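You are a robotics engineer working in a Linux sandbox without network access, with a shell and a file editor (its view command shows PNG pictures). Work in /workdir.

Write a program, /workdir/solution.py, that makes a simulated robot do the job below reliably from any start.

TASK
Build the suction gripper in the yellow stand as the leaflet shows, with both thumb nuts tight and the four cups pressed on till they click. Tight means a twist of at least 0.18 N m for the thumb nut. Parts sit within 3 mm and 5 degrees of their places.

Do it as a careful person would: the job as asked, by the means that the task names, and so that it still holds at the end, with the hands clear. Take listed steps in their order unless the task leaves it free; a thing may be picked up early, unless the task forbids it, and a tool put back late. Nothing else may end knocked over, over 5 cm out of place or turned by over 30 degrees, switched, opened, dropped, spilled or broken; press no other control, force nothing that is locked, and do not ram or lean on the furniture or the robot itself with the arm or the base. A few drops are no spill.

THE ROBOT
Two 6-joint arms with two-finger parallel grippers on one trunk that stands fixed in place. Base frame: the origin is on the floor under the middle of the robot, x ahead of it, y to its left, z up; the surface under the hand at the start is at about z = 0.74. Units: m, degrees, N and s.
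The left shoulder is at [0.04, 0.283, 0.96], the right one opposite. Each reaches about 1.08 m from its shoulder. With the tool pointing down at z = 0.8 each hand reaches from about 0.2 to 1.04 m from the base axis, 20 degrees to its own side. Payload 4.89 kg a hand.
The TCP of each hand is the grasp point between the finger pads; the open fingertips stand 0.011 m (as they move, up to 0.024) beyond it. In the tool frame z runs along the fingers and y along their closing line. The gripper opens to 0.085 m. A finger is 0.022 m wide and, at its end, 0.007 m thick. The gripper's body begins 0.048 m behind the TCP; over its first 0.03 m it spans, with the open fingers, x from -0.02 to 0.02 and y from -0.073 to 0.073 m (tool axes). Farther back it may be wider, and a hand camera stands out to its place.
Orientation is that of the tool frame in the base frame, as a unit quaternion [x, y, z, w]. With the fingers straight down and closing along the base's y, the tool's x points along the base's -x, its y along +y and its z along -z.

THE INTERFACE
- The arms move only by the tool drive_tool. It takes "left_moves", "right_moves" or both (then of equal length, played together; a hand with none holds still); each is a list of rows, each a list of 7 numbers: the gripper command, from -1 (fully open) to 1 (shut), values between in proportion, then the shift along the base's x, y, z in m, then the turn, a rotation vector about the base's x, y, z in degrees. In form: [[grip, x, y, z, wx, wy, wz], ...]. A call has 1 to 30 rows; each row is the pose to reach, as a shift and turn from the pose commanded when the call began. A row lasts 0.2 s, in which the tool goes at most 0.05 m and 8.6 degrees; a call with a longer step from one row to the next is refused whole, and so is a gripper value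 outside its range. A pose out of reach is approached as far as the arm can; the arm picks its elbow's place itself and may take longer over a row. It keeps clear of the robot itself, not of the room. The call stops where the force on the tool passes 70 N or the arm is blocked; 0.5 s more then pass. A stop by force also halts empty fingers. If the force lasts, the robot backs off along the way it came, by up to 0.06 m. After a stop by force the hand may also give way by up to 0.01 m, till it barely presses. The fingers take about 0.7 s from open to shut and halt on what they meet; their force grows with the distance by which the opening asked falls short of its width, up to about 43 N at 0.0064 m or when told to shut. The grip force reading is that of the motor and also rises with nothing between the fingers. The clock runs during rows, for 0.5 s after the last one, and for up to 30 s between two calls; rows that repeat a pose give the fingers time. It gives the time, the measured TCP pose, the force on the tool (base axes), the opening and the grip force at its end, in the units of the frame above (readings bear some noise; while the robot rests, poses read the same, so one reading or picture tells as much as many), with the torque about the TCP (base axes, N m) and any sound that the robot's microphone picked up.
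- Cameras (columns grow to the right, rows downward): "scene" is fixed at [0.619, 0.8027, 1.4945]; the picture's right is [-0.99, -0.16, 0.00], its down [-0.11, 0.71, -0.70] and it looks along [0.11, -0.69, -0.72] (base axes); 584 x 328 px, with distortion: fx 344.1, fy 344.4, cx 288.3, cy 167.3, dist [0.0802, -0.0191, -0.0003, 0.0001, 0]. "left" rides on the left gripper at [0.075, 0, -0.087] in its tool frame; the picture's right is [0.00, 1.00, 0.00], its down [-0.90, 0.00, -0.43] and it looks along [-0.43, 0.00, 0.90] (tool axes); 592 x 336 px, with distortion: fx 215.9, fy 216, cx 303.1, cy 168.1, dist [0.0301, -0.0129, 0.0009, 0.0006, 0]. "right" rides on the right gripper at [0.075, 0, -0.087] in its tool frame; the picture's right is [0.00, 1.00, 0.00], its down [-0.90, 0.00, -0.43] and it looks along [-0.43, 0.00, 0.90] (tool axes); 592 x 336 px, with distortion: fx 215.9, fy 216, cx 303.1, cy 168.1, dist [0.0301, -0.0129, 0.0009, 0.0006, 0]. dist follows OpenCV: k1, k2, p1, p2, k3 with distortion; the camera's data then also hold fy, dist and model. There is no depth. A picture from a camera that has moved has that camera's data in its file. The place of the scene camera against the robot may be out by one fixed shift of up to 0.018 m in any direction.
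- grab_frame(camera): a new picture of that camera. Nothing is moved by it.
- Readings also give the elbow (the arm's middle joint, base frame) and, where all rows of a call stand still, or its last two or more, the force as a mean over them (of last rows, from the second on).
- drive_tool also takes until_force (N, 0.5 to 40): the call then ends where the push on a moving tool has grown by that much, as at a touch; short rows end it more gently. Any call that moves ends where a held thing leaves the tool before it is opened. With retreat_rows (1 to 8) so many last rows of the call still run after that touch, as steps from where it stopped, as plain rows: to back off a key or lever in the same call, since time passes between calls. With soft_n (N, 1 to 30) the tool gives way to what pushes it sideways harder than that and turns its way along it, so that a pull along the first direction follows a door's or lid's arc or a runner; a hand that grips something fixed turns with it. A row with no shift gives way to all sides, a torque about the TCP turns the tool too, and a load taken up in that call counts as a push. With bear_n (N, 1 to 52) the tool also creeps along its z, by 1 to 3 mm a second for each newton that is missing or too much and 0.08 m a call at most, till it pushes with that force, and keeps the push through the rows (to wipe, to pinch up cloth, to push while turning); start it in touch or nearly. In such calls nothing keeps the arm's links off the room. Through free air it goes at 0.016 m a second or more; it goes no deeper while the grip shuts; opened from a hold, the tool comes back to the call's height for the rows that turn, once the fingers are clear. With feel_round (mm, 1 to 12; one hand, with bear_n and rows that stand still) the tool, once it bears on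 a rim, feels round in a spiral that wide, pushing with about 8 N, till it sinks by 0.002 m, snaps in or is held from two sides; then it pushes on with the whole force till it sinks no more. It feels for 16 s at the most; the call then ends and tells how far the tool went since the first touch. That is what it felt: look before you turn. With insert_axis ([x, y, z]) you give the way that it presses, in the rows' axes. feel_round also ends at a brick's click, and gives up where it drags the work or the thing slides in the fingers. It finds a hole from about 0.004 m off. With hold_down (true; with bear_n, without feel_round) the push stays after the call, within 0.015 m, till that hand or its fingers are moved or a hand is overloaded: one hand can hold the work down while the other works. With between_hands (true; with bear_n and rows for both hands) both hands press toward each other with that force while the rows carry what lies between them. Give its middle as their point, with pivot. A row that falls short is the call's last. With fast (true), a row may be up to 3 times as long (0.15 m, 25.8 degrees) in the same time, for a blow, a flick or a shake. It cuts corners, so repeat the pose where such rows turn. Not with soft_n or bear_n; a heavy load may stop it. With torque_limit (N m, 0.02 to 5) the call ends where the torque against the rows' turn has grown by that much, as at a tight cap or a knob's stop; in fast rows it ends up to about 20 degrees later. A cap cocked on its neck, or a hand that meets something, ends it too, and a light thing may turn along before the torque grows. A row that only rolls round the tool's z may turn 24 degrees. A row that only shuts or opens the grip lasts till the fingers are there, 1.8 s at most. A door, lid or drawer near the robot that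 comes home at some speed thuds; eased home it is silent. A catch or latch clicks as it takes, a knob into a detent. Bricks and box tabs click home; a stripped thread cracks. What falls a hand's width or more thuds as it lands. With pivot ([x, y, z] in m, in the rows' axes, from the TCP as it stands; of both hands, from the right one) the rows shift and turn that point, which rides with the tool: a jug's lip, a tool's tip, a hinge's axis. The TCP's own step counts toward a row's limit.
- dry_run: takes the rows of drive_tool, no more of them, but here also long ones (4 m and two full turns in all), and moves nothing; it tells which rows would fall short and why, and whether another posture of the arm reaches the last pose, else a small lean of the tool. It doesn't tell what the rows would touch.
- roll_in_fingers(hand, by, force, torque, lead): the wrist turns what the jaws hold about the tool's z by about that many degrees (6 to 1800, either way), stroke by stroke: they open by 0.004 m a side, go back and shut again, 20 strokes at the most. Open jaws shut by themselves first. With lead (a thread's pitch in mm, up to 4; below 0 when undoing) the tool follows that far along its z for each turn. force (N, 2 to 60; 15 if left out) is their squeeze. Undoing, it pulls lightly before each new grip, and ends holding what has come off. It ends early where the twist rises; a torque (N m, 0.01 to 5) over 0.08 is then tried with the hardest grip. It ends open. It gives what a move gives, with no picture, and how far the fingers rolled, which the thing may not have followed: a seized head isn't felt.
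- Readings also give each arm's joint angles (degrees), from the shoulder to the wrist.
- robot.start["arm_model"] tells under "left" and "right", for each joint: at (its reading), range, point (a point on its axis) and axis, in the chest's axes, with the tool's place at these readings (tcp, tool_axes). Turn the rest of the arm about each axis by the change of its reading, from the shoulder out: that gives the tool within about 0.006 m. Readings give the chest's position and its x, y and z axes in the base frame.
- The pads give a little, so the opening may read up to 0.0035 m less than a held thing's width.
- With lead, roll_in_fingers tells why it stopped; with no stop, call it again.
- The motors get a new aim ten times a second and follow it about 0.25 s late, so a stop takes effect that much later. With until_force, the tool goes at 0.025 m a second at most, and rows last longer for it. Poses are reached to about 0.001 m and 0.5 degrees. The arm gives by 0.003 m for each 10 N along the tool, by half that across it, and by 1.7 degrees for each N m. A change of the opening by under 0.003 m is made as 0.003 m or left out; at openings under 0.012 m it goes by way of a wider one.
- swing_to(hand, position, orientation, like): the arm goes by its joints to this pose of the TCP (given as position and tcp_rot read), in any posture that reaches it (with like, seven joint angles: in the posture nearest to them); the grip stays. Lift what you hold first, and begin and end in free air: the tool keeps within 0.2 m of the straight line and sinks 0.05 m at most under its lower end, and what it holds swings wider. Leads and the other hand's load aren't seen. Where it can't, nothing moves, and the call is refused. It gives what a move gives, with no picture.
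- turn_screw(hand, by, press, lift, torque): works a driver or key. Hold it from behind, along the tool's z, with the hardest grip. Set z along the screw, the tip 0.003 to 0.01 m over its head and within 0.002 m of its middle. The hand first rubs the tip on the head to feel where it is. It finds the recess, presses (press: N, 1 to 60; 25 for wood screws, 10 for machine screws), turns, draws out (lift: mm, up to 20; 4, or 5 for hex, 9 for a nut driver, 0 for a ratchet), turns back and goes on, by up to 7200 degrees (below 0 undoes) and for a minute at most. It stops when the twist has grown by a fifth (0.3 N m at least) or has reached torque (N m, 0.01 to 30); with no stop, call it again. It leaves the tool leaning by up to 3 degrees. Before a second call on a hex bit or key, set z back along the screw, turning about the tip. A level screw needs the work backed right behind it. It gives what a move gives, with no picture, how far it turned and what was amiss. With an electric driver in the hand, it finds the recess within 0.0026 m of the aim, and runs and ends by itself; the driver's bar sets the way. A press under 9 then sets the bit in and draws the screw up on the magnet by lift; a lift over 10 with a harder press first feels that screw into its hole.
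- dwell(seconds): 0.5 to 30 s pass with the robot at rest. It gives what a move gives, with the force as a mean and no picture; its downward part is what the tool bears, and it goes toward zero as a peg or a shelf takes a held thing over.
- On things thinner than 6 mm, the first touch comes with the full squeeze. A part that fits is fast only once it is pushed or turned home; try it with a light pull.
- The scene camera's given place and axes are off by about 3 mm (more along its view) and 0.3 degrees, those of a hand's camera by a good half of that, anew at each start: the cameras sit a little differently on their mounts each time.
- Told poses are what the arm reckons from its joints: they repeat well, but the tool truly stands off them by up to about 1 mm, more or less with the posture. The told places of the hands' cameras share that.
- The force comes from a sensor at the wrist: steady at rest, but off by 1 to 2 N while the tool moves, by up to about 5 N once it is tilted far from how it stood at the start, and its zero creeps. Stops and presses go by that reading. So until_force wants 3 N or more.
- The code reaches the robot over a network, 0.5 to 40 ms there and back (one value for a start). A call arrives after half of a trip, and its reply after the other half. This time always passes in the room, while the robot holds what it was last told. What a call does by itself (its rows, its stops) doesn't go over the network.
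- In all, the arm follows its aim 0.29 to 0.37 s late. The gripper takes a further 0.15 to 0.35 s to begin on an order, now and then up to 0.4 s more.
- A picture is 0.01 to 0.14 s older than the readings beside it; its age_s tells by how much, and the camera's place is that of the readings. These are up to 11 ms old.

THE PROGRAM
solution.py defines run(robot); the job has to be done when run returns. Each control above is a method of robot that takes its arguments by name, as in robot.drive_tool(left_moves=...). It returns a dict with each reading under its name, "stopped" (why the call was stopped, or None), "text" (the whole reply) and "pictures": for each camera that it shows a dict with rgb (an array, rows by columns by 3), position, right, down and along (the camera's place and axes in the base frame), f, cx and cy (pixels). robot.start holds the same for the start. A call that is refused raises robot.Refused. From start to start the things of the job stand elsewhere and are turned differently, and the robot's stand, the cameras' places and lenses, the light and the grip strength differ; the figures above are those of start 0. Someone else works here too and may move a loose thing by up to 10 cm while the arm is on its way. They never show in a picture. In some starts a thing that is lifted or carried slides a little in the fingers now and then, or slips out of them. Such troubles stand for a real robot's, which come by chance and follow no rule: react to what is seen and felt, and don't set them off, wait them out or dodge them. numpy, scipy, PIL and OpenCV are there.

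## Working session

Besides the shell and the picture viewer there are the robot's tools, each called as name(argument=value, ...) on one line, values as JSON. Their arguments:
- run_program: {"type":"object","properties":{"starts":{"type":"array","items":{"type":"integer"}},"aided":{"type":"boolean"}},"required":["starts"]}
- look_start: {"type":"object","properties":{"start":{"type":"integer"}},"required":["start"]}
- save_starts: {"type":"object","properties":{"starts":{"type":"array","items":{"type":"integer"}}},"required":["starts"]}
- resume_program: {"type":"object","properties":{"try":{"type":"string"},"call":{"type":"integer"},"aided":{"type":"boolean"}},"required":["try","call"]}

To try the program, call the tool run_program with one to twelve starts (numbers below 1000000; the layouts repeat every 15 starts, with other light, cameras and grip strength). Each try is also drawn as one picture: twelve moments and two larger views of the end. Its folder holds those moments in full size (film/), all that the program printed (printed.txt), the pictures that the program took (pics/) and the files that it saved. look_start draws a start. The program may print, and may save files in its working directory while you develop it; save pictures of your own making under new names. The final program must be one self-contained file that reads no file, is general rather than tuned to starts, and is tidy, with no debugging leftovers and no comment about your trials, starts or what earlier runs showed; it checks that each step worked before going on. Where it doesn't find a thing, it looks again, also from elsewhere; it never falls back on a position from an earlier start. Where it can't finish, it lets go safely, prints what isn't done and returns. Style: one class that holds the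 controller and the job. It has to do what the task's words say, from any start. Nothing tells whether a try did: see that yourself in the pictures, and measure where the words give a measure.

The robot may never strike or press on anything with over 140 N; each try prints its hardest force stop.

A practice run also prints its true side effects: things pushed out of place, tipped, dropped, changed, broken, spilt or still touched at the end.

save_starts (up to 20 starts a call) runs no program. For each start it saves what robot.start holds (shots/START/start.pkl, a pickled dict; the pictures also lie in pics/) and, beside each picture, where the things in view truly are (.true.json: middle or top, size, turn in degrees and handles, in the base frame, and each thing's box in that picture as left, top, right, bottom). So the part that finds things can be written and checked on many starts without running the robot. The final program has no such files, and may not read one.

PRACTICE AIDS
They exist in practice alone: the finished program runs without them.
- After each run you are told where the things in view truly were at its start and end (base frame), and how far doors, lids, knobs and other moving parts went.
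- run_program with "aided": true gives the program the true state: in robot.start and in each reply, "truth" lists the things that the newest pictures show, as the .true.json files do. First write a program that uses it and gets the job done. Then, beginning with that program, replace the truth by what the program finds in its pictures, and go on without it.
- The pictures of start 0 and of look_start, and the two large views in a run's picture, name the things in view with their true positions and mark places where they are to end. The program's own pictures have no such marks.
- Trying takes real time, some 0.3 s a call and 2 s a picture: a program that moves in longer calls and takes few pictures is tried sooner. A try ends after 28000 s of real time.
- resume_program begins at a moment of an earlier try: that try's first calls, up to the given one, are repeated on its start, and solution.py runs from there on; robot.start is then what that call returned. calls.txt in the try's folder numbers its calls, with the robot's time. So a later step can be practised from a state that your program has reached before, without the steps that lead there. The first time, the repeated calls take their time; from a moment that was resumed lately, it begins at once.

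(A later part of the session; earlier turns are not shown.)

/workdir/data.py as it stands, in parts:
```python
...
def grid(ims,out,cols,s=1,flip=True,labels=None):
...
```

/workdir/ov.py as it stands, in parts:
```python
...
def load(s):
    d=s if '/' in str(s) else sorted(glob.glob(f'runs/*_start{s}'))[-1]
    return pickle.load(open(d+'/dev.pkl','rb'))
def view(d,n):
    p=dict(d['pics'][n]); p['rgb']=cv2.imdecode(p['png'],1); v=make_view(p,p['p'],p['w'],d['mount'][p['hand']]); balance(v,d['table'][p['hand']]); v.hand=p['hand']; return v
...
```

```bash
cd /workdir; cat src/p4_builder.py; cat src/dev.py
```

```text
# ---------------------------------------------------------------- the robot at work

# Poses (x, y, z, yaw, tilt) from which the hand cameras overlook the table, and where an idle hand waits.
OVERLOOK = {"left": [(0.715, 0.45, 0.953, 0, 0), (0.88, 0.45, 0.984, 0, 20), (0.86, 0.132, 0.987, -10, 22), (0.715, 0.15, 0.953, 0, 0)],
            "right": [(0.715, -0.3, 0.953, 0, 0), (0.88, -0.3, 0.984, 0, 20), (0.86, -0.062, 0.987, 10, 22), (0.715, -0.08, 0.953, 0, 0)]}
PARKED = {hand: (0.58, 0.45 * side, 1.05, 0, 0) for hand, side in SIDE.items()}
HINT, LIKELY, SURE = 0.07, 0.25, 0.4


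class GripperBuilder:
    """Moves the arms, keeps track of the things on the table and works through the leaflet."""

    def __init__(self, robot):
        self.robot, self.reading = robot, robot.start
        self.opening = dict.fromkeys(SIDE, OPEN)
        self.mount = dict.fromkeys(SIDE, CAMERA_PLACE)
        self.table_colour = {}
        self.parked, self.bumps = set(), 0
        self.things = []
        self.top = np.ones(CELLS.shape[:2], bool)
        self.ground = height_map([]) + 0.1

    # -------------------------------------------------------- moving

    def tool(self, hand):
        frame = pose(self.reading[hand + "_position"])
        frame[:3, :3] = Rotation.from_quat(self.reading[hand + "_tcp_rot"]).as_matrix()
        return frame

    def width(self, hand):
        return self.reading[hand + "_gripper_width"]

    def drive(self, hand, frames, **options):
        """Runs the tool through these poses; returns why it was stopped, or None."""
        grip = float(np.clip(1 - 2 * self.opening[hand] / OPEN, -1, 1))
        for first in range(0, len(frames), 22):
            here = self.tool(hand)
            rows = [[grip, *(frame - here)[:3, 3].tolist(), *turn_between(here, frame).tolist()] for frame in frames[first:first + 22]]
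            self.reading = self.robot.drive_tool(**{hand + "_moves": rows}, **options)
            if self.reading["stopped"]:
                self.note('stopped', self.reading["stopped"][:60], self.tool(hand)[:3, 3], self.reading[hand + "_ft_force"]) #dbg
                self.bumps += not options and "left the tool" not in self.reading["stopped"]
                if self.bumps > 2:
                    raise RuntimeError("the arm keeps meeting something")
                return self.reading["stopped"]
        return None

    def line(self, hand, goal, pace=0.02, **options):
        states = between(state_of(hand, self.tool(hand)), state_of(hand, goal), pace)
        return self.drive(hand, [pose_of(state) for state in states] + [goal], **options)

    def rise(self, hand, height=HOVER):
        return self.line(hand, shifted(pose_of(state_of(hand, self.tool(hand))), height * UP))

    def settle(self, hand, goal):
        """Brings the tool to the pose exactly.  The arm ignores tiny moves, so each correction starts with a hop."""
        for _ in range(3):
            stopped = self.line(hand, shifted(goal, 4 * MM * UP)) or self.line(hand, goal)
            if stopped or apart(self.tool(hand), goal) < 0.3 * MM:
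                break
        return stopped

    def jaws(self, hand, opening):
        self.opening[hand] = opening
        self.drive(hand, [self.tool(hand)])

    def travel(self, hand, goal, load=None):
        """Takes the hand, with the part that it holds, over everything to the pose; the other hand keeps away."""
        for other in set(SIDE) - {hand} - self.parked:
            self.parked = {hand, other}
            self.opening[other] = OPEN
            self.travel(other, pose_of(PARKED[other]))
        self.parked = set(SIDE) - {hand}
        points = np.vstack([hand_points(round(width, 3))[0] for width in (self.width(hand), self.opening[hand])])
        if load:
            points = np.vstack([points, apply(load.held, filled(load.kind.solids, 10 * MM))])
        states = route(hand, self.tool(hand), goal, points, self.heights(load), 0.03 if load else 0.04)
        return self.drive(hand, [pose_of(state) for state in states] + [goal])

    # -------------------------------------------------------- looking

    def heights(self, without=None):
        return height_map([thing for thing in self.known() if thing is not without], self.ground)

    def known(self, kind=None):
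        return [thing for thing in self.things if thing.frame is not None and (kind is None or thing.kind is kind)]

    def view_of(self, hand, picture, reading):
        return make_view(picture, reading[hand + "_position"], reading[hand + "_gripper_width"], self.mount[hand])

    def look(self, hand):
        view = self.view_of(hand, self.robot.grab_frame(camera=hand)["pictures"][hand], self.reading)
        if hand in self.table_colour:
            balance(view, self.table_colour[hand])
        self.saw(hand, view) #dbg
        return view

    def overlook(self):
        """Views of the whole table.  The first ones also tell each camera's colours and its true place."""
        views = []
        for hand, states in OVERLOOK.items():
            self.opening[hand], own = OPEN, []
            for state in states:
                self.travel(hand, pose_of(state))
                own.append(self.look(hand))
            if hand not in self.table_colour:
                self.table_colour[hand] = table_colour(own)
                for view in own:
                    balance(view, self.table_colour[hand])
                self.mount[hand] = true_mount(own, self.width(hand))
                for view in own:
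                    view.place = apply(view.tool, self.mount[hand])
            views += own
        return views

    def find(self, views, kind, allowed, least, fallen=False):
        """Poses of things of this kind that aren't known yet and have the least likeness, the likeliest first."""
        base = height_map(self.known()) if kind.round or fallen else TABLE + (REST.height if kind is GASKET else 0)
        taken = [middle(kind, thing.frame) for thing in self.known(kind)]
        starts = [start for start in candidates(views, kind, allowed, base)
                  if all(np.linalg.norm(middle(kind, start) - other) > 1.5 * kind.size[1] for other in taken)]
        found = [best_fit(views, kind, attitudes(kind, start) if fallen and kind.round else [start], 3)
                 for start in starts[:8 if kind.round else 3]]
        frames = []
        for score, frame in sorted(found, key=lambda pair: -pair[0]):
            if score > 0.1 and least > 0.1: self.note('  found', kind.name, score, middle(kind, frame), lean(frame)) #dbg
            if score > least and all(np.linalg.norm(middle(kind, frame) - other) > 1.5 * kind.size[1] for other in taken):
                taken.append(middle(kind, frame))
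                sunk = TABLE - (frame[2, 3] if upright(frame) else lowest(kind, frame))
                frames.append(shifted(frame, sunk * UP) if sunk > -3 * MM else frame)
        return frames

    def survey(self):
        """Finds the stand and all the parts, and maps what else is in the way."""
        views = self.overlook()
        self.top = table_top(views)
        for kind, count in [(STAND, 1), (BLOCK, 1)] + sorted(((s.kind, len(s.seats)) for s in LEAFLET), key=lambda pair: pair[0].round):
            frames = self.find(views, kind, self.top, SURE if kind.round else LIKELY) + [None] * count
            self.things += [Record(kind=kind, frame=frame, built=kind is STAND) for frame in frames[:count]]
        self.things += [Record(kind=REST, frame=shifted(gasket.frame, -REST.height * UP), built=False) for gasket in self.known(GASKET)]
        self.ground = surroundings(views, self.known(), self.known(STAND)[0].frame)
        close = self.inspect(self.known(STAND)[0].frame[:3, 3], 0.2)
        self.refit(self.known(STAND)[0], close)
        for part in self.things:
            if part.frame is None and part.kind.handles:
                self.confirm(part, views + close, self.top, False) or self.search(part, self.known(STAND)[0].frame[:3, 3])
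        self.ground = surroundings(views, self.known(), self.known(STAND)[0].frame)

    def inspect(self, place, height):
        """Views of a place from two sides and from this height."""
        hand = min(SIDE, key=lambda hand: arm_posture(hand, tool_pose(place)).stretch)
        self.opening[hand], views = OPEN, []
        for yaw in (-50, 50):
            for tilt in range(0, 40, 5):
                tool = tool_pose((0, 0, 0), yaw, tilt)
                tool = shifted(tool, place - apply(tool, CAMERA_PLACE + height * np.array([-0.35, 0, 0.94])))
                if arm_posture(hand, tool).stretch < REACH:
                    break
            arm = arm_posture(hand, tool)
            tool = shifted(tool, -arm.ahead * max(arm.stretch - REACH, 0))
            points = apply(tool, hand_points(OPEN)[0])
            self.travel(hand, shifted(tool, UP * max((self.heights()[cell_of(points)] - points[:, 2]).max() + 20 * MM, 0)))
            views.append(self.look(hand))
        return views

    def confirm(self, part, views, allowed, fallen):
        """Has a close look at each place where these views hint at the part, until it is found."""
        for hint in self.find(views, part.kind, allowed & (self.ground < TABLE + 0.09), HINT, fallen)[:4]:
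            place = middle(part.kind, hint)
            near = np.linalg.norm(CELLS - place[:2], axis=2) < 0.03
            for frame in self.find(self.inspect(place, 0.16 + part.kind.size[0] / 2), part.kind, near, SURE if part.kind.round else LIKELY, fallen):
                part.frame = frame
                return True
        return False

    def search(self, part, place):
        """Looks for a part round a place, then all over the table."""
        part.frame = None
        near = grown(self.top, 4) & (np.linalg.norm(CELLS - place[:2], axis=2) < 0.18)
        self.confirm(part, self.inspect(np.r_[place[:2], TABLE], 0.25), near, True) or self.confirm(part, self.overlook(), self.top, True)
        self.note('search', part.kind.name, None if part.frame is None else (middle(part.kind, part.frame), lean(part.frame))) #dbg

    # -------------------------------------------------------- handling

    def plan(self, part, step, seat):
        """The move that takes the part to its seat, else one that stands it where a later move can."""
        kind, frame = part.kind, part.frame
        heights = self.heights(part)
        room, body = room_in(heights), kind.handles[0]
        if upright(frame) and step:
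            grips = [(body, max(body.floor, TABLE + 1.2 * MM - frame[2, 3]), 1)]
            move = best_move(kind, frame, [(seat, 0)], grips, range(-step.tilt, step.tilt + 1, 10), room)
            if move:
                return Record(**vars(move), final=True)
        hands = [hand for hand in SIDE if arm_posture(hand, tool_pose(seat[:3, 3] + (HOVER + body.floor + 27 * MM) * UP)).stretch < REACH]
        goals = free_spots(kind, frame, heights, self.top, seat, hands or list(SIDE))
        grips, tilts = [(grip, max(grip.floor, 1.2 * MM), 1) for grip in kind.handles], range(-45, 46, 5)
        if kind.round and not upright(frame):
            radius = kind.solids[kind.key][:, 0].max()
            grips, tilts = [(body, max(kind.solids[kind.key][:, 2].mean() - 14 * MM, 2 * MM), radius - 1.5 * MM)], range(-60, 61, 5)
        move = best_move(kind, frame, goals, grips, tilts, room)
        return move and Record(**vars(move), final=False)

    def holds(self, hand, grip):
        return grip.width - grip.squeeze + MM < self.width(hand) < grip.width + 4 * MM

    def pick(self, part, move):
        """Has a last look at the part and grasps it; False if it wasn't where it was thought to be."""
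        hand, grip, kind = move.hand, move.grip, part.kind
        self.opening[hand] = grip.width + 14 * MM
        self.travel(hand, shifted(move.pick, HOVER * UP))
        view = self.look(hand)
        frame = fit([view], kind, part.frame, resting_ways(kind, part.frame, 6, 0))
        self.note('hover', likeness([view], kind, frame), (frame - part.frame)[:3, 3] / MM, turn_between(part.frame, frame)[2]); self.shot('hover', view, kind, frame) #dbg
        if likeness([view], kind, frame) < LIKELY:
            self.search(part, middle(kind, part.frame))
            return False
        part.frame = frame
        goal = frame @ inverse(move.held)
        if apart(goal, move.pick) > 5 * MM:
            return False
        self.line(hand, shifted(goal, (HOVER - 8 * MM) * UP))
        if not self.line(hand, goal, 5 * MM, until_force=8):
            self.jaws(hand, grip.width - grip.squeeze)
            self.note('grip', self.width(hand) / MM, self.reading[hand + "_gripper_force"], (self.tool(hand) - goal)[:3, 3] / MM) #dbg
            if self.holds(hand, grip):
                view = self.look(hand)
                ahead = np.cross(view.tool[:3, 1], UP)
                frame = shifted(frame, view.tool[:3, 1] * ((view.tool - goal)[:3, 3] @ view.tool[:3, 1]))
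                frame = fit([view], kind, frame, freedom((2, 0, 0), axes=np.c_[ahead, view.tool[:3, 1], UP]), (4, 3))
                part.held = inverse(view.tool) @ frame
                self.note('held', likeness([view], kind, frame), (part.held - move.held)[:3, 3] / MM); self.shot('held', view, kind, frame) #dbg
                return True
        self.let_go(hand, grip)
        self.search(part, middle(kind, part.frame))
        return False

    def let_go(self, hand, grip):
        self.jaws(hand, grip.width + 8 * MM)
        self.rise(hand)

    def carry(self, part, move, goal):
        """Carries the part to the tool pose; False if it was lost on the way."""
        if not self.travel(move.hand, goal, part) and self.holds(move.hand, move.grip):
            return True
        return self.lost(part, move)

    def lost(self, part, move):
        self.note('LOST', part.kind.name, self.width(move.hand) / MM, self.reading["text"][-200:].replace('\n', ' | ')) #dbg
        place = middle(part.kind, self.tool(move.hand) @ part.held)
        self.let_go(move.hand, move.grip)
        self.search(part, place)
        return False

    def put_down(self, part, move):
        hand, goal = move.hand, move.put @ move.held @ inverse(part.held)
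        if self.carry(part, move, shifted(goal, 15 * MM * UP)):
            self.in_hand(part, self.look(hand)) #dbg
            self.line(hand, shifted(goal, -5 * MM * UP), 1.5 * MM, until_force=3)
            self.note('put down', (self.tool(hand) - goal)[:3, 3] / MM) #dbg
            part.frame = shifted(move.put @ move.held, (*(self.tool(hand) - goal)[:2, 3], 0))
            self.let_go(hand, move.grip)

    def in_hand(self, part, view):
        """The part's pose in the fingers as the view shows it."""
        frame = fit([view], part.kind, view.tool @ part.held, freedom((3, 0, 3), (0, 5, 0), view.tool[:3, :3]), (6, 4, 3))
        held = inverse(view.tool) @ frame
        self.note('in hand', likeness([view], part.kind, frame), (middle(part.kind, held) - middle(part.kind, part.held)) / MM, turn_between(part.held, held)[1]); self.shot('inhand', view, part.kind, frame) #dbg
        return held

    def refit(self, host, views, hiding=()):
        """Fits a piece of the assembly anew, apart from what was put on it since or is held before it."""
        built = [thing for thing in self.known() if thing.built]
        later = [Record(kind=thing.showing, frame=thing.frame) for thing in built if thing.built > host.built]
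        views = [masked(view, later + list(hiding)) for view in views]
        frame = fit(views, host.kind, host.frame, freedom((3, 3, 0), (0, 0, 1.5)), (5, 3))
        self.note('host', host.kind.name, likeness(views, host.kind, frame), (frame - host.frame)[:3, 3] / MM, turn_between(host.frame, frame)[2]); self.shot('host', views[0], host.kind, frame) #dbg
        host.frame = frame

    def insert(self, part, move, step, host):
        """Brings the held part over its seat, aims by a fresh look and presses it in."""
        hand, kind = move.hand, part.kind
        seat = inverse(host.frame) @ move.put @ move.held
        views = []
        for side in [0] if kind.round else (-65 * MM, 65 * MM):
            over = shifted(move.put, (step.entry + (12 if kind.round else 25) * MM) * UP + side * move.put[:3, 1])
            if not self.carry(part, move, over):
                return False
            view = self.look(hand)
            held = self.in_hand(part, view)
            views.append(masked(view, [Record(kind=kind, frame=view.tool @ held)]))
        self.refit(host, views)
        goal = host.frame @ seat @ inverse(part.held)
        if self.settle(hand, shifted(goal, (step.entry + 4 * MM) * UP)):
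            return self.lost(part, move)
        self.note('aim', (self.tool(hand) - goal)[:3, 3] / MM) #dbg
        self.line(hand, shifted(goal, -6 * MM * UP), 2 * MM, until_force=step.force)
        self.note('pressed', (self.tool(hand) - goal)[:3, 3] / MM, self.reading[hand + "_ft_force"], 'snap' in self.reading["text"]) #dbg
        if (self.tool(hand) - goal)[2, 3] > (8 * MM if kind is NUT else 2.5 * MM):
            self.drive(hand, [self.tool(hand)] * 4, bear_n=max(step.force, 9), feel_round=4, insert_axis=[0, 0, -1])
            self.note('felt', (self.tool(hand) - goal)[:3, 3] / MM, self.reading[hand + "_ft_force"], self.reading["text"][-250:].replace('\n', ' | ')) #dbg
        if kind is NUT:
            self.tighten(hand)
        part.frame, part.showing = host.frame @ seat, upper_part(kind, step.entry if kind in (SILENCER, CARTRIDGE, STRAINER) else 0)
        self.let_go(hand, move.grip)
        view = self.look(hand)
        frame = fit([view], part.showing, part.frame, freedom((0, 0, 4)) if kind.round else freedom((2, 2, 0), (0, 0, 1)), (6, 4, 3))
        self.note('check', likeness([view], part.showing, frame), (frame - part.frame)[:3, 3] / MM); self.shot('check', view, part.showing, frame) #dbg
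        if likeness([view], part.showing, frame) < 0.1:
            self.search(part, middle(kind, part.frame))
            return False
        part.frame = part.frame if kind.round else frame
        part.built = 1 + sum(thing.built > 0 for thing in self.things)
        return True

    def tighten(self, hand):
        for _ in range(6):
            if self.quick: self.reading = self.robot.roll_in_fingers(hand=hand, by=360, force=20, torque=0.25, lead=1.0); return True #dbg
            self.reading = self.robot.roll_in_fingers(hand=hand, by=1800, force=20, torque=0.25, lead=1.0)
            self.note('rolled', self.reading["stopped"], self.tool(hand)[:3, 3]) #dbg
            if self.reading["stopped"]:
                return "torque asked" in self.reading["stopped"]
        return False

    # -------------------------------------------------------- the job

    def install(self, step, seat):
        """Gets one more part of the step's kind into this seat."""
        host = self.known(step.host)[0]
        for _ in range(10):
            target = host.frame @ seat
            loose = [thing for thing in self.things if thing.kind is step.kind and not thing.built]
            for part in loose:
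                if part.frame is None:
                    self.search(part, target[:3, 3])
            loose = sorted((part for part in loose if part.frame is not None), key=lambda part: -part.frame[1, 3])
            part, move = next(((part, move) for part in loose for move in [self.plan(part, step, target)] if move), (None, None))
            self.note('PLAN', step.kind.name, move and (move.final, move.hand, move.score, state_of(move.hand, move.pick), state_of(move.hand, move.put))) #dbg
            if move and self.pick(part, move):
                if not move.final:
                    self.put_down(part, move)
                elif self.insert(part, move, step, host):
                    return True
        return False

    def clear_stand(self):
        stand = self.known(STAND)[0]
        for _ in range(8):
            strays = [part for part in self.known() if part.kind.round
                      and np.all(np.abs(apply(inverse(stand.frame), middle(part.kind, part.frame))[:2]) < np.array([0.1, 0.04]))]
            if not strays:
                return
            move = self.plan(strays[0], None, stand.frame)
            self.note('PLAN clear', move and (move.final, move.hand, move.score, state_of(move.hand, move.pick), state_of(move.hand, move.put))) #dbg
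            if move and self.pick(strays[0], move):
                self.put_down(strays[0], move)

    def build(self):
        self.survey()
        self.clear_stand()
        for step in LEAFLET:
            host = self.known(step.host)[0]
            for seat in sorted(step.seats, key=lambda seat: -(host.frame @ seat)[1, 3]):
                if not self.install(step, seat):
                    print("Not done:", step.kind.name)
                    return
        for hand in SIDE:
            self.travel(hand, pose_of(PARKED[hand]))


def run(robot):
    GripperBuilder(robot).build()


import pickle, time, traceback
def _fmt(x):
    if isinstance(x, (float, np.floating)): return '%.4g' % x if abs(x) >= 10 else '%.3f' % x
    if isinstance(x, np.ndarray): return '[' + ' '.join(_fmt(float(v)) if abs(v) < 1.2 else '%.1f' % v for v in x.ravel()) + ']'
    if isinstance(x, (list, tuple)): return '(' + ' '.join(map(_fmt, x)) + ')'
    return str(x)
class Dev(GripperBuilder):
    quick = QUICK
    def __init__(self, robot):
        super().__init__(robot); self.log = open('log.txt', 'w'); self.n = 0; self.shots = []; self.pics = []
    def note(self, *a):
        self.log.write('%5.0f ' % self.reading['time_s'] + ' '.join(map(_fmt, a)) + '\n'); self.log.flush()
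    def view_of(self, hand, picture, reading):
        self.pics.append(dict({k: v for k, v in picture.items() if k != 'rgb'}, png=cv2.imencode('.png', picture['rgb'])[1], hand=hand, p=reading[hand + '_position'], w=reading[hand + '_gripper_width'], t=reading['time_s'],
                              things=[(t.kind.name, t.frame, t.built) for t in self.things]))
        return super().view_of(hand, picture, reading)
    def saw(self, hand, view): view.n = len(self.pics) - 1
    def shot(self, tag, view, kind, frame):
        e = np.vstack([outline(view, kind, frame), marked_edges(view, kind, frame)]); u = project(view, e[:, :3])
        self.shots.append(dict(tag=tag, n=view.n, kind=kind.name, frame=frame, u=np.float32(u[sample(view.open, u) > 0.5]), t=self.reading['time_s']))
    def dump(self):
        pickle.dump(dict(pics=self.pics, shots=self.shots, mount=self.mount, table=self.table_colour, top=self.top, ground=self.ground), open('dev.pkl', 'wb'))
def run(robot):
    b = Dev(robot)
    try: (TEST if 'TEST' in globals() else Dev.build)(b)
    except Exception: print(traceback.format_exc()[-700:]); b.note(traceback.format_exc())
    b.dump()
```

View /workdir/start0/pics/000_scene.png

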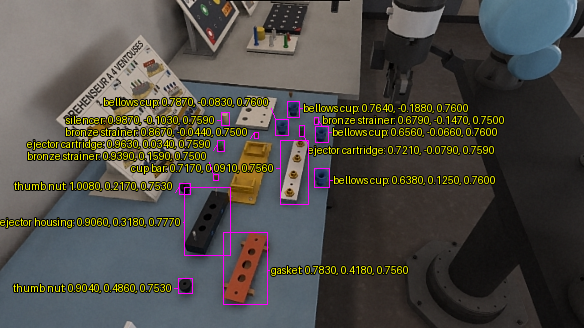

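```bash
cd /workdir; cat lg.sh ov.py t13.py t12.py; ls runs pics; ls runs/015_start3; cat lib.py | head -60
```

```text
#!/bin/sh
# lg.sh START [grep pattern]: log of the newest run of this start
d=$(ls -d /workdir/runs/*_start$1 | tail -1); echo $d; if [ -n "$2" ]; then grep -E "$2" $d/log.txt; else cat $d/log.txt; fi
"""ov.py START|RUNDIR t0 t1 [tags] : overlays of the fits logged between these times"""
from lib import *
import sys
def load(s):
    d=s if '/' in str(s) else sorted(glob.glob(f'runs/*_start{s}'))[-1]
    return pickle.load(open(d+'/dev.pkl','rb'))
def view(d,n):
    p=dict(d['pics'][n]); p['rgb']=cv2.imdecode(p['png'],1); v=make_view(p,p['p'],p['w'],d['mount'][p['hand']]); balance(v,d['table'][p['hand']]); v.hand=p['hand']; return v
def tile(d,sh,size=240):
    v=view(d,sh['n']); u=sh['u']; im=np.clip(255*(v.rgb*np.float32([0.43,0.51,0.57]))**0.65,0,255).astype(np.uint8)
    if not len(u): return cv2.resize(im,(size,size))
    c=(u.min(0)+u.max(0))/2; half=int(max(np.ptp(u,axis=0).max()/2+10,30)); x0,y0=int(c[0])-half,int(c[1])-half; s=size/2/half
    crop=cv2.resize(cv2.warpAffine(im,np.float32([[1,0,-x0],[0,1,-y0]]),(2*half,2*half)),(size,size),interpolation=cv2.INTER_CUBIC)
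    for q in (u-[x0,y0]+0.5)*s-0.5: cv2.circle(crop,(int(q[0]*16),int(q[1]*16)),12 if s>2 else 5,(255,0,255),-1,cv2.LINE_AA,4)
    return crop
if __name__=='__main__':
    d=load(sys.argv[1]); S=[s for s in d['shots'] if float(sys.argv[2])<=s['t']<=float(sys.argv[3]) and (len(sys.argv)<5 or s['tag'] in sys.argv[4].split(','))]
    cols=6 if len(S)>8 else 4 if len(S)>3 else len(S)
    grid([tile(d,s,min(1440//cols,480)) for s in S[:24]],'pics/a.png',cols,flip=False,labels=['%.0f %s %s'%(s['t'],s['tag'],s['kind']) for s in S])
from lib import *
import time,sys
np.set_printoptions(suppress=True,precision=3,linewidth=200)
class Off(GripperBuilder):
    def __init__(s,n):
        super().__init__(Record(start={})); s.n=n
    def note(s,*a): pass
    def survey(s):
        th,s.top,s.ground=pickle.load(open("worlds.pkl","rb"))[s.n]; K={k.name:k for k in list(KIND.values())+[STAND,BLOCK,REST]}; s.things=[Record(kind=K[n],frame=f,built=False) for n,f in th]
    def overlook(s):
        from t12 import views
        return views(s.n)
for n in map(int,sys.argv[1:]):
    t0=time.time(); b=Off(n); b.survey(); tt=T(n); err=[]
    for t in b.things:
        if t.frame is None: err.append('MISSING '+t.kind.name); continue
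        tr=[true_pose(o) for o in tt if KIND.get(o['name']) and KIND[o['name']].name==t.kind.name]
        if tr:
            e=min(np.linalg.norm((t.frame-g)[:3,3]) for g in tr)*1000
            if e>3: err.append('%s %.0f'%(t.kind.name,e))
    t1=time.time(); out=[]
    stand=b.known(STAND)[0]
    for p in b.known():
        if p.kind.round and np.all(np.abs(apply(inverse(stand.frame),p.frame[:3,3])[:2])<(0.1,0.04)):
            m=b.plan(p,None,stand.frame); p.frame=m.put@m.held; out.append('clear')
    for st in LEAFLET:
        host=b.known(st.host)[0]; out.append('|'+st.kind.name[:4])
        for seat in sorted(st.seats,key=lambda s:-(host.frame@s)[1,3]):
            for k in range(4):
                loose=sorted([t for t in b.known(st.kind) if not t.built],key=lambda p:-p.frame[1,3])
                p,m=next(((p,m) for p in loose for m in [b.plan(p,st,host.frame@seat)] if m),(None,None))
                if not m: out.append('FAIL'); break
                out.append('%s%s%d%s'%(m.hand[0].upper() if m.final else m.hand[0],'h' if m.grip.x else '',round(state_of(m.hand,m.pick)[4]),'(%.0f)'%m.score if m.score<10 else '')); p.frame=m.put@m.held
                if m.final: p.built=True; break
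    print(n,err,'%.0fs %.0fs'%(t1-t0,time.time()-t1),*out)
from lib import *
import time,sys
def views(s,idx=range(8)):
    d=D(s); C={}
    for h,P in (('left',d[:4]),('right',d[4:8])):
        V=[make_view(p,p['p'],p['w'],CAMERA_PLACE) for p in P]; t=table_colour(V)
        for v in V: balance(v,t)
        C[h]=t,true_mount(V,P[0]['w'])
    V=[]
    for i in idx:
        p=d[i]; v=make_view(p,p['p'],p['w'],C[p['hand']][1]); balance(v,C[p['hand']][0]); V.append(v)
    return V
def world(s,V):
    th=[Record(kind=KIND[o['name']],frame=true_pose(o)) for o in T(s) if o['name'] in KIND]
    for k in (STAND,BLOCK):
        F=[fit(V,k,c,freedom((10,10,1),(0,0,5)),(6,4,3)) for c in candidates(V,k,table_top(V),TABLE)[:3]]
        th.append(Record(kind=k,frame=max(F,key=lambda f:likeness(V,k,f))))
    g=[t for t in th if t.kind is GASKET][0]; th.append(Record(kind=REST,frame=shifted(g.frame,(0,0,-0.014))))
    return th
if __name__=='__main__':
    ims=[]; W={}
    for s in range(1,16):
        V=views(s); th=world(s,V); top=table_top(V); ground=surroundings(V,th,[t for t in th if t.kind is STAND][0].frame); H=height_map(th,ground); W[s]=([(t.kind.name,t.frame) for t in th],top,ground)
        im=cv2.applyColorMap(np.uint8(np.clip(np.sqrt((H-TABLE+1e-6)/0.3)*255,0,255)),cv2.COLORMAP_JET)[...,::-1].copy(); im[~top&(H<TABLE+1e-4)]=90; ims.append(im)
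    pickle.dump(W,open('worlds.pkl','wb'))
    grid(ims,'pics/a.png',3,s=0.9,labels=range(1,16))
pics:
a.png
all_scene_a.png
all_scene_b.png
b.png
c.png
c0.png
c1.png
c2.png
c3.png
c4.png
ortho.png
s0.png

runs:
002_start3
003_start0
004_start0
005_start0
006_start0
007_start0
008_start0
009_start0
010_start0
011_start1
011_start2
011_start3
011_start4
012_start10
012_start11
012_start12
012_start13
012_start14
012_start15
012_start5
012_start6
012_start7
012_start8
012_start9
013_start0
013_start10
013_start11
013_start13
013_start2
013_start4
013_start5
013_start9
015_start0
015_start13
015_start2
015_start3
016_start4
016_start5
calls.txt
dev.pkl
film
film.png
log.txt
pics
printed.txt
solution.py
import glob
for f in sorted(glob.glob('/workdir/src/p[1-4]*.py')): exec(compile(open(f).read(),f,'exec'))
from data import *
from geo import Cam
def tool_of(p):
    M=np.eye(4); M[:3,:3]=Rotation.from_quat(p['q']).as_matrix(); M[:3,3]=p['p']; return M
KIND={'ejector housing':HOUSING,'gasket':GASKET,'cup bar':BAR,'silencer':SILENCER,'ejector cartridge':CARTRIDGE,'thumb nut':NUT,'bronze strainer':STRAINER,'bellows cup':CUP}
def true_pose(o): return pose((o['centre'][0],o['centre'][1],o['foot_top_z'][0]),(0,0,o['yaw']))
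def draw(view,items,centre=None,half=40,s=5):
    im=np.clip(255*(view.rgb*np.float32([0.43,0.51,0.57]))**0.75,0,255).astype(np.uint8)
    if centre is None: x0=y0=0; crop=im
    else:
        c=project(view,centre); x0,y0=int(c[0])-half,int(c[1])-half
        crop=cv2.warpAffine(im,np.float32([[1,0,-x0],[0,1,-y0]]),(2*half,2*half))
    crop=cv2.resize(crop,None,fx=s,fy=s,interpolation=cv2.INTER_CUBIC)
    for k,f,*col in items:
        e=np.vstack([outline(view,k,f),marked_edges(view,k,f)])
        for u in (project(view,e[:,:3])-[x0,y0]+0.5)*s-0.5: cv2.circle(crop,(int(np.clip(u[0],-99,9999)*16),int(np.clip(u[1],-99,9999)*16)),14 if s>1.5 else 6,col[0] if col else (255,0,255),-1,cv2.LINE_AA,4)
    return crop
```

```bash
cd /workdir; ./lg.sh 3 | grep -v found | cut -c1-210 | head -90
```

```text
/workdir/runs/015_start3
   37 host stand 0.640 [-0.494 -0.530 0.000] 0.154
  229 search strainer None
  400 search strainer None
  400 PLAN housing (True left 18.34 [0.952 0.282 0.780 -88.0 0.000] [0.850 0.009 0.792 -90.1 0.000])
  406 hover 0.599 [-0.210 0.465 0.000] 0.103
  412 grip 46 40.8 [-0.188 -0.363 0.084]
  412 held 0.736 [0.522 0.124 0.082]
  416 in hand 0.726 [-0.040 0.000 0.119] 0.113
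  418 in hand 0.769 [-0.026 0.000 0.068] 0.110
  418 host stand 0.447 [0.100 2.4 0.000] -0.025
  425 aim [0.313 -0.295 16.7]
  426 stopped stopped in row 4 (left hand): the force on the tool changed  [0.850 0.011 0.809] (0.400 -0.500 -1.700)
  426 pressed [0.413 -0.195 16.6] (0.400 -0.500 -1.700) False
  443 felt [0.113 0.005 16.3] (1.200 0.300 2.900) .384] | left joints allow a turn about the tool's z of: [100.0, -240.0] | the left tool went since the first touch: [-0.0005, 0.0003, -0.0002] | chest position:
  447 check 0.399 [4.0 -5.2 0.000]
  447 PLAN silencer (True left 19.43 [0.771 0.059 0.791 -15.0 0.000] [0.854 0.006 0.818 -15.9 0.000])
  450 hover 0.680 [-2.1 0.941 0.000] 0.000
  455 grip 19.5 32.3 [0.180 0.585 -0.203]
  455 held 0.326 [-0.173 0.350 -0.198]
  458 in hand 0.568 [0.493 0.000 0.229] -3.420
  458 host housing 0.238 [2.8 0.052 0.000] -2.029
  462 aim [-0.070 0.277 30.6]
  465 stopped stopped in row 13 (left hand): the force on the tool changed [0.857 0.007 0.832] (-1.300 -0.400 -0.300)
  465 pressed [1.030 0.077 13.8] (-1.300 -0.400 -0.300) False
  474 stopped stopped in row 4 (left hand): it sank and bears again, or is [0.857 0.009 0.823] (-1.500 -0.100 0.300)
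  474 felt [0.530 2.2 4.5] (-1.500 -0.100 0.300) 002, -0.0091] | chest position: [0.0002, 0.0002, 0.9601] | chest axes: [[1.0, 0.0, 0.0001], [0.0, 1.0, 0.0], [-0.0001, 0.0, 1.0]] | stopped in row 4 (left hand):
  476 check 0.167 [0.000 0.000 -2.5]
  476 PLAN cartridge (True right 17.8 [0.699 -0.325 0.793 0.000 10.0] [0.858 0.039 0.820 72.1 10.0])
  482 hover 0.397 [-0.251 0.260 0.000] 0.000
  487 grip 16.1 29.4 [0.308 0.109 0.374]
  487 held 0.301 [0.588 0.155 0.276]
  489 stopped stopped in row 6 (right hand): the held thing left the tool; [0.735 -0.240 0.839] (-0.100 0.000 -0.100)
  489 LOST cartridge 8.800 1, 0.0002, 0.9601] | chest axes: [[1.0, -0.0001, 0.0001], [0.0001, 1.0, 0.0], [-0.0001, 0.0, 1.0]] | stopped in row 6 (right hand): the held thing left the tool; the commanded pose is
  505 search cartridge ([0.694 -0.287 0.748] 90)
  505 PLAN cartridge (True right 17.78 [0.775 -0.382 0.793 0.000 10.0] [0.858 0.039 0.820 72.1 10.0])
  508 hover 0.396 [0.737 0.139 0.000] 0.000
  513 grip 16.1 29.5 [0.093 0.041 0.274]
  513 held 0.269 [0.601 -0.346 0.168]
  519 in hand 0.423 [-0.916 0.000 0.321] -4.898
  519 host housing 0.186 [-2.2 0.489 0.000] 2.513
  521 aim [0.227 -0.110 29.6]
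  523 stopped stopped in row 6 (right hand): the force on the tool changed [0.854 0.041 0.845] (0.300 0.100 0.300)
  523 pressed [-0.173 0.790 24.8] (0.300 0.100 0.300) False
  529 stopped stopped in row 4 (right hand): it sank and bears again, or i [0.850 0.041 0.821] (-0.200 0.000 0.000)
  529 felt [-4.4 1.3 0.700] (-0.200 0.000 0.000) 04, 0.0005, -0.024] | chest position: [0.0002, 0.0002, 0.9601] | chest axes: [[1.0, 0.0, 0.0], [0.0, 1.0, 0.0], [0.0, 0.0, 1.0]] | stopped in row 4 (right hand):
  532 check 0.074 [0.000 0.000 2.0]
  609 search cartridge None
  689 search cartridge None
  689 PLAN cartridge None
  772 search cartridge None
  772 PLAN cartridge None
  852 search cartridge None
  852 PLAN cartridge None
  931 search cartridge None
  931 PLAN cartridge None
 1009 search cartridge None
 1009 PLAN cartridge None
 1088 search cartridge None
 1088 PLAN cartridge None
 1165 search cartridge None
 1165 PLAN cartridge None
 1239 search cartridge None
 1239 PLAN cartridge None
```

```bash
cd /workdir; ./lg.sh 13 | grep -v found | cut -c1-190 | head -130
```

```text
/workdir/runs/015_start13
   36 host stand 0.672 [0.472 -0.267 0.000] -0.104
   70 PLAN housing (True left 18.9 [0.700 0.261 0.780 -83.6 0.000] [0.849 0.109 0.792 -90.1 0.000])
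   76 hover 0.738 [0.303 0.028 0.000] 0.022
   82 grip 46 21.3 [-0.401 0.780 -0.116]
   82 held 0.617 [-1.114 0.043 -0.113]
   84 in hand 0.708 [-0.092 -0.000 0.561] 0.399
   86 in hand 0.773 [-0.094 0.000 0.537] 0.506
   86 host stand 0.519 [0.143 2.7 0.000] -0.111
   93 aim [0.004 -0.233 16.2]
   96 stopped stopped in row 10 (left hand): the force on the tool changed [0.850 0.112 0.797] (0.100 -3.000 -1.800)
   96 pressed [0.004 -0.833 5.6] (0.100 -3.000 -1.800) False
  100 stopped stopped in row 4 (left hand): it sank and bears again, or is [0.850 0.111 0.792] (0.100 -0.400 -0.400)
  100 felt [-0.096 -2.0 0.000] (0.100 -0.400 -0.400) , -0.001, -0.0056] | chest position: [-0.0002, -0.0001, 0.9603] | chest axes: [[1.0, 0.0, 0.0], [0.0, 1.0, 0.0], [0.0, 0.0, 1.0]] | stopp
  103 check 0.766 [0.064 -0.638 0.000]
  103 PLAN silencer (True left 19.96 [0.728 0.066 0.791 -15.0 0.000] [0.850 0.111 0.818 -15.2 0.000])
  106 hover 0.843 [0.974 0.006 0.000] 0.000
  111 grip 20 21.5 [0.330 -0.133 0.397]
  111 held 0.541 [1.130 0.076 0.395]
  113 in hand 0.810 [0.231 0.000 -0.554] -1.403
  113 host housing 0.474 [-0.002 -0.884 0.000] 0.065
  120 aim [0.312 0.125 28.9]
  124 stopped stopped in row 18 (left hand): the force on the tool changed [0.851 0.110 0.820] (0.500 -0.100 1.300)
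  124 pressed [-0.088 -0.075 1.000] (0.500 -0.100 1.300) False
  126 check 0.527 [0.000 0.000 2.5]
  126 PLAN cartridge (True right 15.74 [0.999 -0.273 0.794 15.0 20.0] [0.849 0.140 0.821 74.8 20.0])
  134 hover 0.425 [-1.3 -1.113 0.000] 0.000
  139 grip 15.6 20.7 [-0.221 0.353 0.318]
  139 held 0.347 [0.431 -0.124 0.182]
  144 in hand 0.546 [-0.641 0.000 0.183] -6.040
  144 host housing 0.446 [1.7 0.794 0.000] 1.155
  151 aim [-0.440 0.513 28.7]
  152 stopped stopped in row 7 (right hand): the force on the tool changed [0.850 0.141 0.844] (-1.000 -1.300 0.100)
  152 pressed [0.060 -0.387 23.2] (-1.000 -1.300 0.100) False
  156 stopped stopped in row 4 (right hand): it sank and bears again, or i [0.850 0.141 0.822] (-0.800 -0.900 0.800)
  156 felt [-0.340 -0.487 1.101] (-0.800 -0.900 0.800) 22] | chest position: [-0.0003, -0.0001, 0.9603] | chest axes: [[1.0, 0.0, 0.0001], [0.0, 1.0, 0.0001], [-0.0001, -0.0001, 1.0]] | stop
  159 check 0.754 [0.000 0.000 1.5]
  159 PLAN cartridge (True right 14.97 [0.947 -0.285 0.793 -0.000 10.0] [0.851 0.075 0.820 76.0 10.0])
  162 hover 0.441 [-1.5 -0.597 0.000] 0.000
  168 grip 16 21.4 [-0.581 -0.053 0.274]
  168 held 0.316 [-0.038 -0.126 0.287]
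  173 in hand 0.491 [-1.2 -0.000 -0.241] -3.318
  173 host housing 0.654 [-0.911 -1.2 0.000] -0.869
  177 aim [-0.267 -0.129 29.0]
  181 stopped stopped in row 18 (right hand): the force on the tool change [0.850 0.074 0.821] (-0.700 -0.500 1.100)
  181 pressed [-0.367 -0.129 1.3] (-0.700 -0.500 1.100) False
  184 check 0.796 [0.000 0.000 4.1]
  184 PLAN gasket (True left 18.85 [0.844 0.346 0.774 -77.5 0.000] [0.850 0.110 0.812 -89.9 0.000])
  191 hover 0.772 [0.310 -0.177 0.000] -0.170
  196 grip 46 10.5 [0.307 0.135 -0.321]
  196 held 0.697 [-0.254 0.103 -0.320]
  199 in hand 0.626 [0.148 0.000 0.407] 0.060
  201 in hand 0.658 [0.014 -0.000 1.5] 0.684
  201 host housing 0.561 [-0.651 1.8 0.000] -0.301
  208 aim [-0.666 0.144 37.7]
  210 stopped stopped in row 4 (left hand): the force on the tool changed  [0.849 0.112 0.845] (-0.100 -0.100 1.300)
  210 pressed [-0.666 0.144 33.6] (-0.100 -0.100 1.300) False
  217 stopped stopped in row 4 (left hand): it sank and bears again, or is [0.849 0.112 0.839] (0.100 -0.200 1.000)
  217 felt [-0.966 0.344 27.2] (0.100 -0.200 1.000) , 0.0002, -0.0064] | chest position: [-0.0002, -0.0001, 0.9603] | chest axes: [[1.0, 0.0, 0.0], [0.0, 1.0, 0.0], [0.0, 0.0, 1.0]] | stoppe
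  220 check 0.201 [1.147 -1.080 0.000]
  220 PLAN cup bar (False left 12.82 [0.963 0.104 0.789 -11.2 15.0] [0.735 0.244 0.789 3.8 15.0])
  223 hover 0.705 [1.118 -0.066 0.000] -0.280
  229 grip 16 29.4 [0.265 -0.338 -0.013]
  229 held 0.535 [0.342 -0.319 -0.331]
  232 in hand 0.112 [2.2 0.000 -1.5] 4.763
  235 stopped stopped in row 9 (left hand): the force on the tool changed  [0.735 0.244 0.795] (0.200 -0.400 -2.300)
  235 put down [0.108 0.142 5.3]
  238 PLAN cup bar (True left 18.92 [0.740 0.210 0.766 -86.2 0.000] [0.850 0.111 0.822 -90.2 0.000])
  241 hover 0.105 [2.9 0.581 0.000] 2.836
  255 search cup bar ([0.746 0.211 0.762] 0.000)
  255 PLAN cup bar (True left 18.92 [0.746 0.211 0.771 -75.1 0.000] [0.850 0.111 0.822 -90.2 0.000])
  260 hover 0.608 [0.417 0.581 0.000] -0.505
  265 grip 46 21.6 [0.245 -0.037 -0.128]
  265 held 0.343 [0.146 0.077 -0.127]
  268 in hand 0.683 [-0.168 0.000 1.7] -1.735
  270 in hand 0.649 [-0.173 -0.000 1.7] -1.686
  270 host housing 0.000 [0.000 0.000 0.000] 0.000
  273 aim [0.034 0.244 34.4]
  278 stopped stopped in row 21 (left hand): the force on the tool changed [0.850 0.111 0.822] (-0.200 -0.600 -1.200)
  278 pressed [0.034 -0.456 -0.189] (-0.200 -0.600 -1.200) False
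  280 check 0.151 [0.045 0.276 0.000]
  280 PLAN thumb nut (True left 19.85 [0.854 0.486 0.781 -0.000 0.000] [0.850 0.179 0.855 -0.182 0.000])
  284 hover 0.641 [-0.356 0.177 0.000] 0.000
  289 grip 26 22.7 [0.276 0.288 -0.548]
  289 held 0.540 [0.436 0.102 -0.543]
  293 in hand 0.782 [-3.2 0.000 4.0] 5.220
  293 host housing 0.000 [0.150 -0.376 0.000] 0.034
  300 aim [0.442 -0.080 16.6]
  302 stopped stopped in row 8 (left hand): the force on the tool changed  [0.850 0.178 0.860] (-0.200 -3.400 1.200)
  302 pressed [-0.358 -0.980 6.0] (-0.200 -3.400 1.200) False
  333 check 0.326 [0.000 0.000 4.2]
  333 PLAN thumb nut (True left 19.83 [0.717 0.386 0.781 -0.000 0.000] [0.850 0.043 0.855 -15.1 0.000])
  335 hover 0.639 [0.142 0.681 0.000] 0.000
  340 grip 26 21.9 [0.253 0.481 -0.548]
  340 held 0.504 [0.472 -0.004 -0.546]
  344 in hand 0.801 [-3.1 0.000 4.0] 5.403
  344 host housing 0.000 [0.512 -1.4 0.000] -0.006
  351 aim [0.446 0.097 16.6]
  353 stopped stopped in row 7 (left hand): the force on the tool changed  [0.851 0.041 0.860] (0.200 -0.400 0.500)
  353 pressed [0.146 -0.103 6.0] (0.200 -0.400 0.500) False
  385 check 0.550 [0.000 0.000 5.2]
  385 PLAN strainer (True left 17.98 [0.748 -0.005 0.774 -90.0 0.000] [0.851 0.214 0.855 -90.6 0.000])
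  388 hover 0.466 [-0.634 -0.092 0.000] 0.000
  393 grip 12.8 22.3 [0.197 0.067 0.300]
  393 held 0.272 [0.888 -0.087 0.294]
  396 in hand 0.585 [-0.954 -0.000 -0.254] 0.413
  396 host cup bar 0.000 [-0.242 4.6 0.000] -0.002
  401 aim [0.042 0.070 12.5]
  403 stopped stopped in row 8 (left hand): the force on the tool changed  [0.850 0.218 0.859] (-0.200 -0.400 3.200)
  403 pressed [-0.258 0.670 3.4] (-0.200 -0.400 3.200) False
  414 stopped stopped in row 4 (left hand): it sank and bears again, or is [0.848 0.214 0.848] (0.400 -0.500 2.500)
  414 felt [-2.4 -3.8 -7.4] (0.400 -0.500 2.500) 6, -0.0103] | chest position: [-0.0003, -0.0001, 0.9603] | chest axes: [[1.0, 0.0, 0.0001], [0.0, 1.0, 0.0], [-0.0001, 0.0, 1.0]] | stopped i
  417 check 0.092 [0.000 0.000 0.461]
  510 search strainer None
  606 search strainer None
  606 PLAN strainer (True left 19.08 [0.799 -0.059 0.774 -75.0 0.000] [0.851 0.218 0.855 -75.6 0.000])
  611 hover 0.500 [-0.372 -0.257 0.000] 0.000
  616 grip 12.8 21.5 [-0.211 0.133 0.200]
  616 held 0.245 [1.112 0.160 0.194]
  620 in hand 0.270 [-0.117 -0.000 0.231] -0.778
  620 host cup bar 0.000 [-0.395 0.229 0.000] 0.982
  627 aim [-0.262 -0.040 13.8]
  629 stopped stopped in row 8 (left hand): the force on the tool changed  [0.848 0.217 0.859] (0.200 0.000 2.900)
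  629 pressed [-0.362 -0.440 3.9] (0.200 0.000 2.900) False
  646 felt [-0.962 -0.240 2.4] (1.000 -0.900 8.000) left joints allow a turn about the tool's z of: [100.0, -240.0] | the left tool went since the first touch: [-0.0008, 0.0, -0.0012] | ches
  649 check 0.150 [0.000 0.000 -0.738]
  663 search strainer ([0.807 0.256 0.747] 90)
  663 PLAN strainer (False right 19.7 [0.813 -0.268 0.774 30.0 0.000] [0.750 0.010 0.774 30.0 0.000])
  670 hover 0.479 [0.040 0.303 0.000] 0.000
  674 grip 12.8 23.1 [0.096 0.117 0.000]
```

```bash
cd /workdir; cat > v1.py <<'E'
from ov import *
d=load('runs/015_start2'); ims=[];lab=[]
S=[s for s in d['shots'] if s['tag']=='check']
print([(s['kind'],round(s['t'])) for s in S])
for i in (0,3,4,5,6,8):
    v=view(d,S[i]['n']); im=np.clip(255*(v.rgb*np.float32([0.43,0.51,0.57]))**0.65,0,255).astype(np.uint8)
    ims.append(cv2.resize(im[:,150:450],None,fx=1.6,fy=1.6,interpolation=cv2.INTER_CUBIC)); lab.append(S[i]['kind'])
grid(ims,'pics/a.png',3,flip=False,labels=lab)
E
python3 v1.py
```

```text
[('housing', 399), ('silencer', 438), ('cartridge', 467), ('cartridge', 494), ('gasket', 532), ('cup bar', 556), ('thumb nut', 614), ('thumb nut', 676), ('strainer', 928), ('strainer', 1172)]
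```

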